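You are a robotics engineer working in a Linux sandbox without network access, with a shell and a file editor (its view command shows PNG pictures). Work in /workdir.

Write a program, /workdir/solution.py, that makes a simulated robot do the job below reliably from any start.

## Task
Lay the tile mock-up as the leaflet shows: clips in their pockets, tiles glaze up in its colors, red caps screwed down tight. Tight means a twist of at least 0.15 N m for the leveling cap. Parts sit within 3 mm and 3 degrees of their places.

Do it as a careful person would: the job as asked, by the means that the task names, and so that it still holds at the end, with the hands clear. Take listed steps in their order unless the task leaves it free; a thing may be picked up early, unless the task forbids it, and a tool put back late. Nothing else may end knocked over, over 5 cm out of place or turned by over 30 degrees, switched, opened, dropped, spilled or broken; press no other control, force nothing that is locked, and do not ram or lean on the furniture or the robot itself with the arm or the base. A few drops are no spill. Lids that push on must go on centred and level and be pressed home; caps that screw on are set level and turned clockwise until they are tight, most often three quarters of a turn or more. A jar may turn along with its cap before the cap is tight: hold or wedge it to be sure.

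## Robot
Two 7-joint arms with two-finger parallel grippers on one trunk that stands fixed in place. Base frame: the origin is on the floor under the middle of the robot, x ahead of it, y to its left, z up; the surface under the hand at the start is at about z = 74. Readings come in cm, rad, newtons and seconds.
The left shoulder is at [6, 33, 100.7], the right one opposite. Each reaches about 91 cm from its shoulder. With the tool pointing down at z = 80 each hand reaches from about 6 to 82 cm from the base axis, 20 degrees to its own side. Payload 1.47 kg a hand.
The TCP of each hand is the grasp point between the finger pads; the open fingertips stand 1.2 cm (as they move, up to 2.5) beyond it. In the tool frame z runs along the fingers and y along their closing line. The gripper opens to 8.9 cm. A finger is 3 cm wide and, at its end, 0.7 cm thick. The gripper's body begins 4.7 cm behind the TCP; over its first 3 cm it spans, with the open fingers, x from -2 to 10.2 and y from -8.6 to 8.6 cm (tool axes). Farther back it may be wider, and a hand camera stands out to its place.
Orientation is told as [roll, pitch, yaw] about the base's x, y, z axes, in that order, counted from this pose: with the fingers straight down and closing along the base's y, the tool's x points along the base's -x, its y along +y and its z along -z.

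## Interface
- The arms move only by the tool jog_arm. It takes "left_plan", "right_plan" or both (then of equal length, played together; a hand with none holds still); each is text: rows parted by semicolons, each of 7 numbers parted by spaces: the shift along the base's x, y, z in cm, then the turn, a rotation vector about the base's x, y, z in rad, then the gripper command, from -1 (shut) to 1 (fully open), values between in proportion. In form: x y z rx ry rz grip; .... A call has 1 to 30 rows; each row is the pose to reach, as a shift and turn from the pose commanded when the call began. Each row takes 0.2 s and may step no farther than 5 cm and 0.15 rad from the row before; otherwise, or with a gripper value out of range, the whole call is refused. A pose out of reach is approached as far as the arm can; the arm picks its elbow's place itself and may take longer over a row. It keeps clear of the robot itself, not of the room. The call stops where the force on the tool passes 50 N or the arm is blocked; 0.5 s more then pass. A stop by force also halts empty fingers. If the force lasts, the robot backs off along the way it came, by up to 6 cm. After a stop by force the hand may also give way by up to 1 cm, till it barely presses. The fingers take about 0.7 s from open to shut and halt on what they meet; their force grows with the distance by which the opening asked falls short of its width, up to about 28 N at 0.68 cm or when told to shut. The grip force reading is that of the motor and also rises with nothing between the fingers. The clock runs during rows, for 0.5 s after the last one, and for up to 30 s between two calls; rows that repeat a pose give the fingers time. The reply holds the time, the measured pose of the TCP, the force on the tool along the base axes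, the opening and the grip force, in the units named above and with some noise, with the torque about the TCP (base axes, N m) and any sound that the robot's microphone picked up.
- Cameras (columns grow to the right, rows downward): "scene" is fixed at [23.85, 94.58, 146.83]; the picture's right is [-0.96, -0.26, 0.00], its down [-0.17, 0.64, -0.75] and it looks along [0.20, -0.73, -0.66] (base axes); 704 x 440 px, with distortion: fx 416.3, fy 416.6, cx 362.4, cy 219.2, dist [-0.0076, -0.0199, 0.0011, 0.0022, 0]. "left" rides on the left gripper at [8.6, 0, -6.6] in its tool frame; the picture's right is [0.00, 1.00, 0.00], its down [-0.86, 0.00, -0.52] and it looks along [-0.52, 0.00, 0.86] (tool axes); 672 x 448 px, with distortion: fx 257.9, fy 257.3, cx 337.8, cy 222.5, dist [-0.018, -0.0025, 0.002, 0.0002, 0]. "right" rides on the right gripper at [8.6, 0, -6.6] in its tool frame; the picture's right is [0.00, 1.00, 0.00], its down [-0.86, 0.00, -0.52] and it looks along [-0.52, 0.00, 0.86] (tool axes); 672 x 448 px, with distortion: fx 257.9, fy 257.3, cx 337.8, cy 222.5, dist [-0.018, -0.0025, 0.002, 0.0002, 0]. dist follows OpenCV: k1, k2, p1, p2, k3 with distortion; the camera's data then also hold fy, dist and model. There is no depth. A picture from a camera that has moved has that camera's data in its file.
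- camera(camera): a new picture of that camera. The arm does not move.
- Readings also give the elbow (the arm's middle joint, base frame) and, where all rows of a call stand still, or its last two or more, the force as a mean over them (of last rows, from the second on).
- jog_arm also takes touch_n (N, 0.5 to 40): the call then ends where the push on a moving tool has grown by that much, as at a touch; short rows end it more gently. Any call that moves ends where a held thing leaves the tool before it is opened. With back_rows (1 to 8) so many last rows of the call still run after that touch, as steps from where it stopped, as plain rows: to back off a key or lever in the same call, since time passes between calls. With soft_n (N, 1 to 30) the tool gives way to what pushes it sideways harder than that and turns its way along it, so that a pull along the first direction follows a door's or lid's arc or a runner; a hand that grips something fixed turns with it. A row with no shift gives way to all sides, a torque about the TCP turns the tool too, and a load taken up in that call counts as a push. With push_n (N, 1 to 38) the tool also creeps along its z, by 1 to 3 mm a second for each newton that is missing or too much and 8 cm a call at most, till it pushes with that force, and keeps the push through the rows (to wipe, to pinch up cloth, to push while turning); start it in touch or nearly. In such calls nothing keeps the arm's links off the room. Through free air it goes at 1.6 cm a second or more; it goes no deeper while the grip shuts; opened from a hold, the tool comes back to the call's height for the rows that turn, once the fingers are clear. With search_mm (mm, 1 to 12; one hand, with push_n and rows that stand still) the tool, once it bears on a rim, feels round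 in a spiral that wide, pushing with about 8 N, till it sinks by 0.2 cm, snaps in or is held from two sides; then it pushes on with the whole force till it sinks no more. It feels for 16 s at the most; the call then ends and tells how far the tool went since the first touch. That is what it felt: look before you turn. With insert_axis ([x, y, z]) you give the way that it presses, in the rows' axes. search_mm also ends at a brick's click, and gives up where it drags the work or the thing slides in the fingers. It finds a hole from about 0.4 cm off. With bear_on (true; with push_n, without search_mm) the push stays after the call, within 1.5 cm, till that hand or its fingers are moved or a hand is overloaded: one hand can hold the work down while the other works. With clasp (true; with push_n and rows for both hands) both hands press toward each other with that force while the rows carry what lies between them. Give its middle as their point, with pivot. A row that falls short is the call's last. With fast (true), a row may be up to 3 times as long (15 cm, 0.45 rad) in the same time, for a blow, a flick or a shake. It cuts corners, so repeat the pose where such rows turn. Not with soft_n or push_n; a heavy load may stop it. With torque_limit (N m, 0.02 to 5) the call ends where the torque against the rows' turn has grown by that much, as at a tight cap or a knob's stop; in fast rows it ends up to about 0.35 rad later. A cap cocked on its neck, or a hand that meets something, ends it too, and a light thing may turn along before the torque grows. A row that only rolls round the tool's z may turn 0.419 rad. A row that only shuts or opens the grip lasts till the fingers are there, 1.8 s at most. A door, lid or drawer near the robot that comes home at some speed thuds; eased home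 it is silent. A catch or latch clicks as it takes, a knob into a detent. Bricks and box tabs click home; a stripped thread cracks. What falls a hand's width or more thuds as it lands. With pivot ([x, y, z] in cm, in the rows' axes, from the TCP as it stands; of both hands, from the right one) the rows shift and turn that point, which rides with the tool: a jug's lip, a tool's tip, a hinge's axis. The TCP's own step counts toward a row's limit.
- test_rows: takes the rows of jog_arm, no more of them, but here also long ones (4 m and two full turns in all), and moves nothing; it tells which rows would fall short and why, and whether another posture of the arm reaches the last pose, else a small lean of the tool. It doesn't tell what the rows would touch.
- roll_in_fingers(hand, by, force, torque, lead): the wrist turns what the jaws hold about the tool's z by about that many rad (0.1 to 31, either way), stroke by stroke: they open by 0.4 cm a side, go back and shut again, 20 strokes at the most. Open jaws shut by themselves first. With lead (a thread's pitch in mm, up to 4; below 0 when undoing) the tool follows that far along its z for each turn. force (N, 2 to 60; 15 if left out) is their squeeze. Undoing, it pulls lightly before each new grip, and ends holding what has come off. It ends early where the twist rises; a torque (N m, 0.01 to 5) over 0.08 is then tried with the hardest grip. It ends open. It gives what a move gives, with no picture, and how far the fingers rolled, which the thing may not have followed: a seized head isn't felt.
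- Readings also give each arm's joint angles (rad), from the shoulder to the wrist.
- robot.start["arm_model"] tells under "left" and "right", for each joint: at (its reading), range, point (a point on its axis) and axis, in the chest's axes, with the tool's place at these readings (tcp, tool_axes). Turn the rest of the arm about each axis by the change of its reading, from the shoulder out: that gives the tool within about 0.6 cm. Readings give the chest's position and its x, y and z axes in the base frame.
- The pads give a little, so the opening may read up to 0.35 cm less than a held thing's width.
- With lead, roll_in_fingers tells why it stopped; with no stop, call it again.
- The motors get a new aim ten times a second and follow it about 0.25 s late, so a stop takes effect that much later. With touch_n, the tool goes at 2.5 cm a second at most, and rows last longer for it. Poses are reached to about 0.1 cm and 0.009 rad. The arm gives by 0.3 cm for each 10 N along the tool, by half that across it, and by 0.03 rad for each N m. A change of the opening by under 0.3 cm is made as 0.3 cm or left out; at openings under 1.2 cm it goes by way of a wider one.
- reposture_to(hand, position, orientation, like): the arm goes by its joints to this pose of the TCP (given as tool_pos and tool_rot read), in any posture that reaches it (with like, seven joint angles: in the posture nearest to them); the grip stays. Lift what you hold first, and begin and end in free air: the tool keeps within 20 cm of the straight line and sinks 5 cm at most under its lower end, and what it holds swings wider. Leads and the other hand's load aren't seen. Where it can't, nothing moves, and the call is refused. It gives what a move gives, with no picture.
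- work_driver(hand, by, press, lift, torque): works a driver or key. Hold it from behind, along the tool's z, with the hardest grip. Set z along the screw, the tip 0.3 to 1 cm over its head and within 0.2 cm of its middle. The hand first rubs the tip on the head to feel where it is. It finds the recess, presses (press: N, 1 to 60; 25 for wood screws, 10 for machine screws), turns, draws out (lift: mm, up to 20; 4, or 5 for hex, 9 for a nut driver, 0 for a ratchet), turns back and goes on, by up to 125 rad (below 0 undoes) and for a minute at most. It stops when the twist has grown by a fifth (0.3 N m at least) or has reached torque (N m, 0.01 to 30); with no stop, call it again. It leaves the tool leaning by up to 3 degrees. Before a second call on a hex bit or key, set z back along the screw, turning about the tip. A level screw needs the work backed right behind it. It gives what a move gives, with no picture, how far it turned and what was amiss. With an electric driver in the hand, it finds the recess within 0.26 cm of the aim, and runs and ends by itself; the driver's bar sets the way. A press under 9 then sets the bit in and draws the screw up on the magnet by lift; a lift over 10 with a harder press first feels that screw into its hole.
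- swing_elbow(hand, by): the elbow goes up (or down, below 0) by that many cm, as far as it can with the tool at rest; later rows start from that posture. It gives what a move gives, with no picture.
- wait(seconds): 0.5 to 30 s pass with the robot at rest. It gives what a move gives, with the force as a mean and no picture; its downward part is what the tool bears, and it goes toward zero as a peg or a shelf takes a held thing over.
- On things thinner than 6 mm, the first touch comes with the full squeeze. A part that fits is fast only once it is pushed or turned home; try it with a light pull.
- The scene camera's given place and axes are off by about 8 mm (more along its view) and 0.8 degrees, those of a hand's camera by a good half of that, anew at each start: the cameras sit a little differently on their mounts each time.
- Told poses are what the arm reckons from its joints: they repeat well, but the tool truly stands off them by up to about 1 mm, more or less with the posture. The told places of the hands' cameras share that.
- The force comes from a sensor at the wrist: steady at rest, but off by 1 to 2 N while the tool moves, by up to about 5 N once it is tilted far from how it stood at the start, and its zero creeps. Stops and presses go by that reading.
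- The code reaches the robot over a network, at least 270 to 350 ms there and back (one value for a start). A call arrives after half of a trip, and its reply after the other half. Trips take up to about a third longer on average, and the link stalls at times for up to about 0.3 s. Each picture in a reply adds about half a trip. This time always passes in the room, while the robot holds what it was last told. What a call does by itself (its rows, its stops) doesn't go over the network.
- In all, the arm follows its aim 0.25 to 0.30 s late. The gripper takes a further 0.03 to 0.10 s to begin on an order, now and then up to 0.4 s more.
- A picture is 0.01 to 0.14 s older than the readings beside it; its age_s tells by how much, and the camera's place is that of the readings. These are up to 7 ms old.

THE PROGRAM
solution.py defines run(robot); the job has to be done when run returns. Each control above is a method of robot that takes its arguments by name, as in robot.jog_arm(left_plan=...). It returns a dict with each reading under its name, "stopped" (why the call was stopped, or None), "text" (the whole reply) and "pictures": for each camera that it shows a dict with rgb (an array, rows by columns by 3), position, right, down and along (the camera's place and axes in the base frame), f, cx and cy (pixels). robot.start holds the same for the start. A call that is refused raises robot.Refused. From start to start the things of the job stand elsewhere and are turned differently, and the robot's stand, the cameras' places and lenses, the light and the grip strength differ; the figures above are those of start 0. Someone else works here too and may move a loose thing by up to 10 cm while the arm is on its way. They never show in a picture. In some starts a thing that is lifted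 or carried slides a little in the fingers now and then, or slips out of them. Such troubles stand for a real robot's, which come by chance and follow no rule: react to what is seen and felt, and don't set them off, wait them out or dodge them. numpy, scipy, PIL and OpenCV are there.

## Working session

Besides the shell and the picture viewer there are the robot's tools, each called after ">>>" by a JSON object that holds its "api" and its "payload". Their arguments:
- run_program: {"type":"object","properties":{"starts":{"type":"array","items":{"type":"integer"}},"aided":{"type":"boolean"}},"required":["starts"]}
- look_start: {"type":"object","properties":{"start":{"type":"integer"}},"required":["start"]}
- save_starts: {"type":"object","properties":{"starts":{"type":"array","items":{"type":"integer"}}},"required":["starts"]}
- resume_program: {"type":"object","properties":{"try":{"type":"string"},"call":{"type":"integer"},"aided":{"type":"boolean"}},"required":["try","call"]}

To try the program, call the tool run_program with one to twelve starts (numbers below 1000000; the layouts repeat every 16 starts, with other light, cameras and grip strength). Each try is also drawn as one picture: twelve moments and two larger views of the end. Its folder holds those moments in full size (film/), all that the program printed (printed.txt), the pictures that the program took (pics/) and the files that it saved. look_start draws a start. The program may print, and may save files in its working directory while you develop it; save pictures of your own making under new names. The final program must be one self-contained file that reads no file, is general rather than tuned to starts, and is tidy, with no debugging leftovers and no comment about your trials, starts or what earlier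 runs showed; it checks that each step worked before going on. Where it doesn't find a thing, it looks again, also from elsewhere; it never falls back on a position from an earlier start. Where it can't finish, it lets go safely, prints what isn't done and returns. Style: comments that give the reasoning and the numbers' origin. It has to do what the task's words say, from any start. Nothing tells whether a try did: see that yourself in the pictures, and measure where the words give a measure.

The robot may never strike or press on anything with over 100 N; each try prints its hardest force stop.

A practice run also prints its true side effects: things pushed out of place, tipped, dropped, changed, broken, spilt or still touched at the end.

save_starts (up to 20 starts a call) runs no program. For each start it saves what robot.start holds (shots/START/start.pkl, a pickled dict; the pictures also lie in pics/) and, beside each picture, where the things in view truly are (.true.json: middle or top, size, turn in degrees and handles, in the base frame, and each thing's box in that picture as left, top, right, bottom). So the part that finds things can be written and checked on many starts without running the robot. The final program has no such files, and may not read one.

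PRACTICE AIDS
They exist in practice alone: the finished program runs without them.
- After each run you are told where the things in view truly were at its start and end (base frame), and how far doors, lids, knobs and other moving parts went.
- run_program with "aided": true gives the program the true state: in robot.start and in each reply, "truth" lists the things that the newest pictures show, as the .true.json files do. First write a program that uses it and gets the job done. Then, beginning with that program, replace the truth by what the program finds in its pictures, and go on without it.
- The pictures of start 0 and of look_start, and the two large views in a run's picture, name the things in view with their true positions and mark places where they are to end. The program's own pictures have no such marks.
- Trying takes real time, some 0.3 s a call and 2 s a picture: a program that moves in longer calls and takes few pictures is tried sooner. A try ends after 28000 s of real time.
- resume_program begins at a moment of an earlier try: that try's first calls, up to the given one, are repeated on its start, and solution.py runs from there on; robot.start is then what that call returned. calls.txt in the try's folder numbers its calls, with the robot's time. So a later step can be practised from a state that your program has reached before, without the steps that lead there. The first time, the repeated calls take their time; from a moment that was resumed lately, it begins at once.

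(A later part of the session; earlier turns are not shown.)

>>> {"api": "run_program", "payload": {"starts": [0,1,2,3,4,5,6,7]}}

```text
start 0: the program ran to its end; ended at 151 s after 65 calls; force stops 0; side effects: none; picture: runs/015_start0/film.png
truly, at the start (base frame, cm): mock-up board middle [44.7, 6.7, 74.9], turned -89.0 degrees; half tile middle [51.2, -47.1, 74.5], turned 1.0 degrees; wall tile middle [62.9, 49.0, 74.5], turned -100.0 degrees; half tile middle [28.9, -16.6, 74.5], turned -144.0 degrees; wall tile middle [54.2, 29.5, 74.5], turned -5.0 degrees; wall tile middle [48.3, 41.2, 74.5], turned -3.0 degrees; half tile middle [65.0, -24.1, 74.5], turned -54.0 degrees; wall tile middle [33.1, 28.9, 74.5], turned 3.0 degrees; half tile middle [65.2, -34.2, 74.5], turned -161.0 degrees; wall tile middle [30.6, 42.0, 74.5], turned -178.0 degrees; wall tile middle [40.3, 57.2, 74.5], turned 92.0 degrees; leveling clip middle [42.0, -19.0, 75.9], turned 171.0 degrees; leveling clip middle [36.2, -24.8, 75.9], turned 99.0 degrees; leveling clip middle [39.1, -42.5, 75.9], turned -143.0 degrees; leveling clip middle [46.9, -30.1, 75.9], turned -48.0 degrees; leveling cap middle [27.0, -6.6, 75.3], turned 161.0 degrees
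truly, at the end (base frame, cm): mock-up board middle [44.7, 6.7, 74.9], turned -89.0 degrees; half tile middle [51.2, -47.1, 74.5], turned 1.0 degrees; wall tile middle [62.9, 49.0, 74.5], turned -100.0 degrees; half tile middle [28.9, -16.6, 74.5], turned -144.0 degrees; wall tile middle [54.2, 29.5, 74.5], turned -5.0 degrees; wall tile middle [48.3, 41.2, 74.5], turned -3.0 degrees; half tile middle [65.0, -24.1, 74.5], turned -54.0 degrees; wall tile middle [33.1, 28.9, 74.5], turned 3.0 degrees; half tile middle [65.2, -34.2, 74.5], turned -161.0 degrees; wall tile middle [30.6, 42.0, 74.5], turned -178.0 degrees; wall tile middle [40.3, 57.2, 74.5], turned 92.0 degrees; leveling clip middle [42.0, -19.0, 75.9], turned 171.0 degrees; leveling clip middle [36.2, -24.8, 75.9], turned 99.0 degrees; leveling clip middle [39.1, -42.5, 75.9], turned -143.0 degrees; leveling clip middle [46.9, -30.1, 75.9], turned -48.0 degrees; leveling cap middle [27.0, -6.6, 75.3], turned 161.0 degrees
18 [] 73.98

start 1: the program ran to its end; ended at 151 s after 65 calls; force stops 0; side effects: none; picture: runs/015_start1/film.png
truly, at the start (base frame, cm): mock-up board middle [52.4, 15.0, 74.9], turned -90.0 degrees; half tile middle [60.6, -20.5, 74.5], turned -167.0 degrees; wall tile middle [76.7, 61.3, 74.5], turned 132.0 degrees; half tile middle [71.2, 22.1, 74.5], turned -100.0 degrees; wall tile middle [70.0, 35.3, 74.5], turned -93.0 degrees; wall tile middle [42.8, 49.5, 74.5], turned 37.0 degrees; half tile middle [72.3, 10.4, 74.5], turned 23.0 degrees; wall tile middle [45.7, 38.7, 74.5], turned 1.0 degrees; half tile middle [57.8, -10.8, 74.5], turned -80.0 degrees; wall tile middle [67.5, 48.4, 74.5], turned 4.0 degrees; wall tile middle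 [47.7, 65.5, 74.5], turned -139.0 degrees; leveling clip middle [37.3, -18.2, 75.9], turned 86.0 degrees; leveling clip middle [86.7, -19.1, 75.9], turned -77.0 degrees; leveling clip middle [50.2, -6.4, 75.9], turned -87.0 degrees; leveling clip middle [77.3, -18.9, 75.9], turned -122.0 degrees; leveling cap middle [52.8, -34.6, 75.3], turned 27.0 degrees
truly, at the end (base frame, cm): mock-up board middle [52.4, 15.0, 74.9], turned -90.0 degrees; half tile middle [60.6, -20.5, 74.5], turned -167.0 degrees; wall tile middle [76.7, 61.3, 74.5], turned 132.0 degrees; half tile middle [71.2, 22.1, 74.5], turned -100.0 degrees; wall tile middle [70.0, 35.3, 74.5], turned -93.0 degrees; wall tile middle [42.8, 49.5, 74.5], turned 37.0 degrees; half tile middle [72.3, 10.4, 74.5], turned 23.0 degrees; wall tile middle [45.7, 38.7, 74.5], turned 1.0 degrees; half tile middle [57.8, -10.8, 74.5], turned -80.0 degrees; wall tile middle [67.5, 48.4, 74.5], turned 4.0 degrees; wall tile middle [47.7, 65.5, 74.5], turned -139.0 degrees; leveling clip middle [37.3, -18.2, 75.9], turned 86.0 degrees; leveling clip middle [86.7, -19.1, 75.9], turned -77.0 degrees; leveling clip middle [50.2, -6.4, 75.9], turned -87.0 degrees; leveling clip middle [77.3, -18.9, 75.9], turned -122.0 degrees; leveling cap middle [52.8, -34.6, 75.3], turned 27.0 degrees
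18 [] 74.0

start 2: the program ran to its end; ended at 193 s after 80 calls; force stops 0; side effects: none; picture: runs/015_start2/film.png
truly, at the start (base frame, cm): mock-up board middle [51.2, 8.6, 74.9], turned -92.0 degrees; half tile middle [58.6, -29.5, 74.5], turned 90.0 degrees; wall tile middle [52.6, 47.4, 74.5], turned -82.0 degrees; half tile middle [38.3, -42.3, 74.5], turned -166.0 degrees; wall tile middle [60.4, 33.0, 74.5], turned 0.0 degrees; wall tile middle [39.5, 42.8, 74.5], turned 2.0 degrees; half tile middle [54.1, -42.3, 74.5], turned -5.0 degrees; wall tile middle [42.2, 33.7, 74.5], turned 14.0 degrees; half tile middle [72.6, -18.4, 74.5], turned 156.0 degrees; wall tile middle [67.7, 44.2, 74.5], turned -176.0 degrees; wall tile middle [40.5, 55.6, 74.5], turned -77.0 degrees; leveling clip middle [47.0, -18.8, 75.9], turned 149.0 degrees; leveling clip middle [57.0, -17.9, 75.9], turned 123.0 degrees; leveling clip middle [32.6, -15.1, 75.9], turned -160.0 degrees; leveling clip middle [69.4, -43.0, 75.9], turned 16.0 degrees; leveling cap middle [32.9, -6.8, 75.3], turned 26.0 degrees
truly, at the end (base frame, cm): mock-up board middle [51.2, 8.6, 74.9], turned -92.0 degrees; half tile middle [58.6, -29.5, 74.5], turned 90.0 degrees; wall tile middle [52.6, 47.4, 74.5], turned -82.0 degrees; half tile middle [38.3, -42.3, 74.5], turned -166.0 degrees; wall tile middle [60.4, 33.0, 74.5], turned 0.0 degrees; wall tile middle [39.5, 42.8, 74.5], turned 2.0 degrees; half tile middle [54.1, -42.3, 74.5], turned -5.0 degrees; wall tile middle [42.2, 33.7, 74.5], turned 14.0 degrees; half tile middle [72.6, -18.4, 74.5], turned 156.0 degrees; wall tile middle [67.7, 44.2, 74.5], turned -176.0 degrees; wall tile middle [40.5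, 55.6, 74.5], turned -77.0 degrees; leveling clip middle [47.0, -18.8, 75.9], turned 149.0 degrees; leveling clip middle [57.0, -17.9, 75.9], turned 123.0 degrees; leveling clip middle [32.6, -15.1, 75.9], turned -160.0 degrees; leveling clip middle [69.4, -43.0, 75.9], turned 16.0 degrees; leveling cap middle [32.9, -6.8, 75.3], turned 26.0 degrees
18 [] 74.03

start 3: the program ran to its end; ended at 62 s after 30 calls; force stops 0; side effects: none; picture: runs/015_start3/film.png
truly, at the start (base frame, cm): mock-up board middle [47.4, 15.0, 74.9], turned -90.0 degrees; half tile middle [67.2, -10.4, 74.5], turned 120.0 degrees; wall tile middle [59.6, 59.8, 74.5], turned 44.0 degrees; half tile middle [41.8, -22.0, 74.5], turned -134.0 degrees; wall tile middle [59.1, 39.1, 74.5], turned -5.0 degrees; wall tile middle [39.1, 48.9, 74.5], turned 4.0 degrees; half tile middle [64.2, -35.9, 74.5], turned -160.0 degrees; wall tile middle [38.2, 39.6, 74.5], turned 12.0 degrees; half tile middle [84.5, -14.9, 74.5], turned -30.0 degrees; wall tile middle [66.3, 47.5, 74.5], turned 2.0 degrees; wall tile middle [43.0, 63.7, 74.5], turned -14.0 degrees; leveling clip middle [43.4, -13.3, 75.9], turned -82.0 degrees; leveling clip middle [52.5, -20.4, 75.9], turned 37.0 degrees; leveling clip middle [57.6, -12.4, 75.9], turned 63.0 degrees; leveling clip middle [65.1, 5.5, 75.9], turned -69.0 degrees; leveling cap middle [34.4, -31.9, 75.3], turned -147.0 degrees
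truly, at the end (base frame, cm): mock-up board middle [47.4, 15.0, 74.9], turned -90.0 degrees; half tile middle [67.2, -10.4, 74.5], turned 120.0 degrees; wall tile middle [59.6, 59.8, 74.5], turned 44.0 degrees; half tile middle [41.8, -22.0, 74.5], turned -134.0 degrees; wall tile middle [59.1, 39.1, 74.5], turned -5.0 degrees; wall tile middle [39.1, 48.9, 74.5], turned 4.0 degrees; wall tile middle [38.2, 39.6, 74.5], turned 12.0 degrees; half tile middle [84.5, -14.9, 74.5], turned -30.0 degrees; wall tile middle [66.3, 47.5, 74.5], turned 2.0 degrees; wall tile middle [43.0, 63.7, 74.5], turned -14.0 degrees; leveling clip middle [52.5, -20.4, 75.9], turned 37.0 degrees; leveling clip middle [57.6, -12.4, 75.9], turned 63.0 degrees; leveling clip middle [65.1, 5.5, 75.9], turned -69.0 degrees; leveling cap middle [34.5, -7.1, 75.3], turned -33.0 degrees; leveling cap middle [30.0, 11.1, 75.3], turned 175.0 degrees; leveling cap middle [50.2, -6.6, 75.3], turned 165.0 degrees
FAILED

start 4: the program ran to its end; ended at 165 s after 71 calls; force stops 0; side effects: none; picture: runs/015_start4/film.png
truly, at the start (base frame, cm): mock-up board middle [51.5, 4.5, 74.9], turned 83.0 degrees; half tile middle [55.1, -30.3, 74.5], turned -60.0 degrees; wall tile middle [58.3, 58.4, 74.5], turned -37.0 degrees; half tile middle [46.1, -20.8, 74.5], turned 9.0 degrees; wall tile middle [57.2, 28.3, 74.5], turned 0.0 degrees; wall tile middle [40.4, 39.6, 74.5], turned -2.0 degrees; half tile middle [65.0, -40.3, 74.5], turned 69.0 degrees; wall tile middle [40.1, 30.6, 74.5], turned -16.0 degrees; half tile middle [56.0, -19.5, 74.5], turned 3.0 degrees; wall tile middle [64.9, 42.9, 74.5], turned -42.0 degrees; wall tile middle [39.6, 56.3,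 74.5], turned -115.0 degrees; leveling clip middle [37.0, -21.4, 75.9], turned 137.0 degrees; leveling clip middle [65.3, -29.2, 75.9], turned 148.0 degrees; leveling clip middle [74.9, -13.7, 75.9], turned -66.0 degrees; leveling clip middle [34.7, -30.2, 75.9], turned 80.0 degrees; leveling cap middle [31.8, 9.4, 75.3], turned -160.0 degrees
truly, at the end (base frame, cm): mock-up board middle [51.5, 4.5, 74.9], turned 83.0 degrees; half tile middle [55.1, -30.3, 74.5], turned -60.0 degrees; wall tile middle [58.3, 58.4, 74.5], turned -37.0 degrees; half tile middle [46.1, -20.8, 74.5], turned 9.0 degrees; wall tile middle [57.2, 28.3, 74.5], turned 0.0 degrees; wall tile middle [40.4, 39.6, 74.5], turned -2.0 degrees; half tile middle [65.0, -40.3, 74.5], turned 69.0 degrees; wall tile middle [40.1, 30.6, 74.5], turned -16.0 degrees; half tile middle [56.0, -19.5, 74.5], turned 3.0 degrees; wall tile middle [64.9, 42.9, 74.5], turned -42.0 degrees; wall tile middle [39.6, 56.3, 74.5], turned -115.0 degrees; leveling clip middle [37.0, -21.4, 75.9], turned 137.0 degrees; leveling clip middle [65.3, -29.2, 75.9], turned 148.0 degrees; leveling clip middle [74.9, -13.7, 75.9], turned -66.0 degrees; leveling clip middle [34.7, -30.2, 75.9], turned 80.0 degrees; leveling cap middle [31.8, 9.4, 75.3], turned -160.0 degrees
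18 [] 74.03

start 5: the program ran to its end; ended at 87 s after 41 calls; force stops 0; side effects: none; picture: runs/015_start5/film.png
truly, at the start (base frame, cm): mock-up board middle [52.4, 10.0, 74.9], turned -90.0 degrees; half tile middle [74.9, -43.9, 74.5], turned 153.0 degrees; wall tile middle [66.1, 60.1, 74.5], turned 86.0 degrees; half tile middle [60.2, -12.8, 74.5], turned 62.0 degrees; wall tile middle [62.4, 33.2, 74.5], turned 5.0 degrees; wall tile middle [50.7, 44.0, 74.5], turned -5.0 degrees; half tile middle [54.0, -22.3, 74.5], turned 6.0 degrees; wall tile middle [42.5, 34.7, 74.5], turned -5.0 degrees; half tile middle [86.9, -27.4, 74.5], turned -64.0 degrees; wall tile middle [74.8, 44.6, 74.5], turned 174.0 degrees; wall tile middle [42.6, 58.0, 74.5], turned -83.0 degrees; leveling clip middle [55.2, -36.7, 75.9], turned 27.0 degrees; leveling clip middle [44.7, -27.7, 75.9], turned -14.0 degrees; leveling clip middle [41.1, -38.2, 75.9], turned 172.0 degrees; leveling clip middle [66.7, -20.8, 75.9], turned 174.0 degrees; leveling cap middle [38.9, -12.9, 75.3], turned 24.0 degrees
truly, at the end (base frame, cm): mock-up board middle [52.4, 10.0, 74.9], turned -90.0 degrees; wall tile middle [66.1, 60.1, 74.5], turned 86.0 degrees; half tile middle [60.2, -12.8, 74.5], turned 62.0 degrees; wall tile middle [62.4, 33.2, 74.5], turned 5.0 degrees; wall tile middle [50.7, 44.0, 74.5], turned -5.0 degrees; half tile middle [54.0, -22.3, 74.5], turned 6.0 degrees; wall tile middle [42.5, 34.7, 74.5], turned -5.0 degrees; half tile middle [86.9, -27.4, 74.5], turned -64.0 degrees; wall tile middle [74.8, 44.6, 74.5], turned 174.0 degrees; wall tile middle [42.6, 58.0, 74.5], turned -83.0 degrees; leveling clip middle [55.2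, -36.7, 75.9], turned 27.0 degrees; leveling clip middle [44.7, -27.7, 75.9], turned -14.0 degrees; leveling clip middle [41.1, -38.2, 75.9], turned 172.0 degrees; leveling cap middle [38.9, -12.9, 75.3], turned 24.0 degrees; leveling cap middle [45.4, -20.0, 75.3], turned -36.0 degrees; leveling cap middle [47.9, -12.9, 75.3], turned -164.0 degrees
18 [] 73.98

start 6: the program ran to its end; ended at 76 s after 39 calls; force stops 0; side effects: none; picture: runs/015_start6/film.png
truly, at the start (base frame, cm): mock-up board middle [59.3, 14.7, 74.9], turned -88.0 degrees; half tile middle [47.7, -14.3, 74.5], turned 16.0 degrees; wall tile middle [62.9, 61.2, 74.5], turned -100.0 degrees; half tile middle [82.9, -18.0, 74.5], turned 97.0 degrees; wall tile middle [66.5, 41.4, 74.5], turned -1.0 degrees; wall tile middle [49.5, 47.4, 74.5], turned 12.0 degrees; half tile middle [61.9, -36.1, 74.5], turned 149.0 degrees; wall tile middle [49.6, 37.7, 74.5], turned -4.0 degrees; half tile middle [69.7, -13.4, 74.5], turned -152.0 degrees; wall tile middle [76.5, 55.8, 74.5], turned -133.0 degrees; wall tile middle [49.0, 58.9, 74.5], turned 21.0 degrees; leveling clip middle [58.0, -9.3, 75.9], turned 32.0 degrees; leveling clip middle [76.1, -21.9, 75.9], turned 144.0 degrees; leveling clip middle [49.8, -24.2, 75.9], turned 25.0 degrees; leveling clip middle [46.3, -7.3, 75.9], turned -177.0 degrees; leveling cap middle [42.3, -30.1, 75.3], turned -12.0 degrees
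truly, at the end (base frame, cm): mock-up board middle [50.5, 15.1, 74.9], turned -88.0 degrees; half tile middle [47.7, -14.3, 74.5], turned 16.0 degrees; wall tile middle [62.9, 61.2, 74.5], turned -100.0 degrees; half tile middle [82.9, -18.0, 74.5], turned 97.0 degrees; wall tile middle [66.5, 41.4, 74.5], turned -1.0 degrees; wall tile middle [49.5, 47.4, 74.5], turned 12.0 degrees; half tile middle [61.9, -36.1, 74.5], turned 149.0 degrees; wall tile middle [49.6, 37.7, 74.5], turned -4.0 degrees; half tile middle [69.7, -13.4, 74.5], turned -152.0 degrees; wall tile middle [76.5, 55.8, 74.5], turned -133.0 degrees; wall tile middle [49.0, 58.9, 74.5], turned 21.0 degrees; leveling clip middle [58.0, -9.3, 75.9], turned 32.0 degrees; leveling clip middle [76.1, -21.9, 75.9], turned 144.0 degrees; leveling clip middle [49.8, -24.2, 75.9], turned 25.0 degrees; leveling clip middle [46.3, -7.3, 75.9], turned -177.0 degrees; leveling cap middle [42.3, -30.1, 75.3], turned -12.0 degrees
18 [] 74.36

start 7: the program ran to its end; ended at 148 s after 65 calls; force stops 0; side effects: none; picture: runs/015_start7/film.png
truly, at the start (base frame, cm): mock-up board middle [42.4, 0.0, 74.9], turned -90.0 degrees; half tile middle [70.7, -22.8, 74.5], turned 87.0 degrees; wall tile middle [54.2, 46.7, 74.5], turned 129.0 degrees; half tile middle [41.0, -24.1, 74.5], turned -82.0 degrees; wall tile middle [53.9, 25.7, 74.5], turned 1.0 degrees; wall tile middle [33.9, 32.9, 74.5], turned 1.0 degrees; half tile middle [60.1, -29.1, 74.5], turned 174.0 degrees; wall tile middle [33.0, 23.2, 74.5], turned 0.0 degrees; half tile middle [61.9, 10.8, 74.5], turned 167.0 degrees; wall tile middle [57.6, 34.4, 74.5], turned 0.0 degrees; wall tile middle [29.2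, 46.5, 74.5], turned -94.0 degrees; leveling clip middle [41.8, -49.1, 75.9], turned 114.0 degrees; leveling clip middle [30.5, -35.7, 75.9], turned 2.0 degrees; leveling clip middle [52.5, -21.2, 75.9], turned 61.0 degrees; leveling clip middle [46.6, -42.4, 75.9], turned 27.0 degrees; leveling cap middle [25.1, -16.9, 75.3], turned 170.0 degrees
truly, at the end (base frame, cm): mock-up board middle [42.4, 0.0, 74.9], turned -90.0 degrees; half tile middle [70.7, -22.8, 74.5], turned 87.0 degrees; half tile middle [41.0, -24.1, 74.5], turned -82.0 degrees; wall tile middle [53.9, 25.7, 74.5], turned 1.0 degrees; wall tile middle [33.9, 32.9, 74.5], turned 1.0 degrees; half tile middle [60.1, -29.1, 74.5], turned 174.0 degrees; wall tile middle [33.0, 23.2, 74.5], turned 0.0 degrees; half tile middle [61.9, 10.8, 74.5], turned 167.0 degrees; wall tile middle [57.6, 34.4, 74.5], turned 0.0 degrees; wall tile middle [29.2, 46.5, 74.5], turned -94.0 degrees; leveling clip middle [41.8, -49.1, 75.9], turned 114.0 degrees; leveling clip middle [30.5, -35.7, 75.9], turned 2.0 degrees; leveling clip middle [52.5, -21.2, 75.9], turned 61.0 degrees; leveling clip middle [46.6, -42.4, 75.9], turned 27.0 degrees; leveling cap middle [25.1, -16.9, 75.3], turned 170.0 degrees; leveling cap middle [27.4, -44.8, 75.3], turned -64.0 degrees
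18 [] 73.98
```

```bash
cd /workdir && ls && wc -l src/*.py && cat build.sh
```

```text
__pycache__
base.py
build.sh
colstat.py
embed.py
fitgeo.py
g.pkl
geo.py
meas2.py
mont.py
mr.pkl
pics
plot.py
runs
shots
solution.py
src
start0
t_dbg.py
t_leaf.py
t_lib.py
t_parts.py
t_plan.py
t_shape.py
t_vis.py
t_zoom.py
v
  166 src/a_head.py
  624 src/b_vision.py
  270 src/c_motion.py
  224 src/d_setup.py
   30 src/dev.py
  183 src/e_plan.py
   22 src/x_e1.py
   46 src/x_e2.py
    9 src/x_e3.py
   21 src/x_exp.py
    2 src/x_state.py
    8 src/x_survey.py
 1605 total
#!/bin/bash
cd /workdir; cat src/a_head.py src/b_vision.py src/c_motion.py src/d_setup.py src/e_plan.py "$@" > solution.py; python3 -m py_compile solution.py
```

```bash
cd /workdir && cat src/a_head.py
```

```text
"""Lay the tile mock-up as its leaflet shows: clips, four rows of tiles, caps.

Lengths are in cm, angles in rad, forces in N, and places in the base frame unless said
otherwise. The file runs from the things' shapes over seeing and moving to the job itself.
"""
import math
from collections import namedtuple
from itertools import islice, product

import cv2
import numpy as np
from scipy.spatial.transform import Rotation

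# --------------------------------------------------------------------------------------
# Geometry
# --------------------------------------------------------------------------------------

UP = np.array([0.0, 0.0, 1.0])


def turn(vector):
    """Rotation matrix of a rotation vector."""
    return cv2.Rodrigues(np.asarray(vector, float))[0]


def turn_vector(matrix):
    return Rotation.from_matrix(matrix).as_rotvec()


def wrap(angle, period=2 * math.pi):
    return (angle + period / 2) % period - period / 2


def ramp(value, zero, one):
    """Rises from 0 at value == zero to 1 at value == one."""
    return np.clip((value - zero) / (one - zero), 0, 1)


def norm(vector):
    return np.linalg.norm(vector, axis=-1)


class Pose:
    """A frame: its axes (the columns of R) and its origin t."""

    def __init__(self, t=(0, 0, 0), R=np.eye(3)):
        self.t, self.R = np.array(t, float), R

    @staticmethod
    def level(x, y, z, yaw=0.0):
        return Pose((x, y, z), turn(yaw * UP))

    def __call__(self, points):
        return np.asarray(points) @ self.R.T + self.t

    def local(self, points):
        return (np.asarray(points) - self.t) @ self.R

    def __mul__(self, other):
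        return Pose(self(other.t), self.R @ other.R)

    def inverse(self):
        return Pose(-self.t @ self.R, self.R.T)

    def shifted(self, shift):
        return Pose(self.t + shift, self.R)

    def nudged(self, step):
        """Shifted by step[:3] and turned by step[3:], both in the frame's own axes."""
        return self * Pose(step[:3], turn(step[3:]))

    @property
    def yaw(self):
        """Read off the y axis, which stays level when a part or the tool leans."""
        return math.atan2(-self.R[0, 1], self.R[1, 1])

    @property
    def tilt(self):
        return math.acos(min(1.0, self.R[2, 2]))


def box(half_x, half_y, bottom, top):
    return np.array(list(product((-half_x, half_x), (-half_y, half_y), (bottom, top))))


def circle(radius, z, count=24):
    angle = np.arange(count) * 2 * math.pi / count
    return np.c_[radius * np.cos(angle), radius * np.sin(angle), np.full(count, z)]


# --------------------------------------------------------------------------------------
# The things of the job. Their sizes were measured with the hand cameras and by touch.
# --------------------------------------------------------------------------------------

TABLE_GUESS = 74.0                  # as the task tells it; the fingers then feel it out

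# The board's frame lies on the floor of its cells, in the middle of the tile field, with
# x to the right and y away from the label.
BOARD_FLOOR = 1.4                   # floor over the table
BOARD_X, BOARD_FRONT, BOARD_BACK = 17.0, -13.7, 12.5
LABEL_X, LABEL_FRONT, LABEL_BACK = 7.5, -13.4, -11.8
RIB_HEIGHT, RIB_HALF = 0.4, 0.167   # ridges in the 0.5 cm joints, triangular in section
POCKET_HALF, POCKET_DEPTH = (1.55, 1.75), 0.4
POCKETS = ((-3.9, 5.5), (11.6, 5.5), (-11.6, -5.5), (3.9, -5.5))
RIBS = ([((-15.3, y), (15.3, y)) for y in (-5.5, 0.0, 5.5)]
        + [((x, y - 2.6), (x, y + 2.6)) for y in (8.25, -2.75) for x in (-7.75, 7.75)]
        + [((0.0, y - 2.6), (0.0, y + 2.6)) for y in (2.75, -8.25)])

# The leaflet's steps 3 to 6: one row each, from the back of the board to its label. The
# half tiles of a row come first, while the fingers still have room at their ends.
ROWS = ((("yellow", -11.625, 8.25), ("orange", 11.625, 8.25), ("white", 0.0, 8.25)),
        (("white", -7.75, 2.75), ("teal", 7.75, 2.75)),
        (("orange", -11.625, -2.75), ("yellow", 11.625, -2.75), ("teal", 0.0, -2.75)),
        (("teal", -7.75, -8.25), ("white", 7.75, -8.25)))

# A part's frame lies in the middle of its underside, with x along a tile or a clip's stem.
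TILE_HEIGHT, TILE_HALF_WIDTH = 1.0, 2.5
TILE_HALF_LENGTH = {"white": 7.5, "teal": 7.5, "orange": 3.625, "yellow": 3.625}
GLAZE_INSET, GLAZE_DEPTH = 0.03, 0.13       # the colour ends on the tile's rounded edge
PLATE_HALF, PLATE_HEIGHT = (1.5, 1.7), 0.38
STEM_HALF, CLIP_HEIGHT = (0.65, 0.18), 3.9
CAP_FLANGE, CAP_BODY, CAP_BORE = 2.07, 1.45, 0.72       # radii
CAP_RIM, CAP_CONE, CAP_HEIGHT = 0.35, 0.75, 2.7         # heights
STOCK = {"clip": 4, "white": 3, "teal": 3, "orange": 2, "yellow": 2, "cap": 4}

# Each shape is a list of convex pieces, given by their corners.
SHAPES = {kind: [box(half, TILE_HALF_WIDTH, 0, TILE_HEIGHT)]
          for kind, half in TILE_HALF_LENGTH.items()}
SHAPES["clip"] = [box(*PLATE_HALF, 0, PLATE_HEIGHT), box(*STEM_HALF, 0, CLIP_HEIGHT)]
SHAPES["cap"] = [np.r_[circle(CAP_FLANGE, 0), circle(CAP_FLANGE, CAP_RIM),
                       circle(CAP_BODY, CAP_CONE)],
                 np.r_[circle(CAP_BODY, 0), circle(CAP_BODY, CAP_HEIGHT)]]

# The leaflet is an A3 sheet on a stand. Its frame lies on the table under the middle of
# its lower edge, with x pointing to the back.
SHEET_WIDTH, SHEET_HEIGHT, SHEET_LEAN = 42.0, 29.7, math.radians(30)
SHEET = Pose((0, 0, 0.4), turn((0, SHEET_LEAN, 0)))


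class Part:
    def __init__(self, kind, pose, score=1.0, distance=0.0):
        self.kind, self.pose = kind, pose
        self.score, self.distance = score, distance     # how well, from how far it was seen

    def pieces(self):
        return [self.pose(piece) for piece in SHAPES[self.kind]]


def finger_length(opening):
    """How far the fingertips stand beyond the TCP.

    The fingers swing on 5.5 cm links, which gives the 1.2 cm (open) to 2.5 cm of the data.
    """
    return 2.5 - 5.5 + math.sqrt(5.5 ** 2 - (opening / 2 - 0.9) ** 2)


def finger_pieces(opening):
    """Both fingers and their links in the tool's frame, as the hand's camera sees them."""
    tip, half = finger_length(opening), opening / 2
    pad = [(half, tip), (half + 0.8, tip), (half, tip - 4.2), (half + 1.5, tip - 4.2)]
    link = [(half, tip - 4.0), (half + 1.6, tip - 3.6), (half + 3.3, tip - 5.5),
            (half + 3.3, -6.0), (half - 1.0, -6.0)]
    return [np.array([(x, side * y, z) for y, z in outline for x in (-1.55, 1.55)])
            for outline in (pad, link) for side in (-1, 1)]
```

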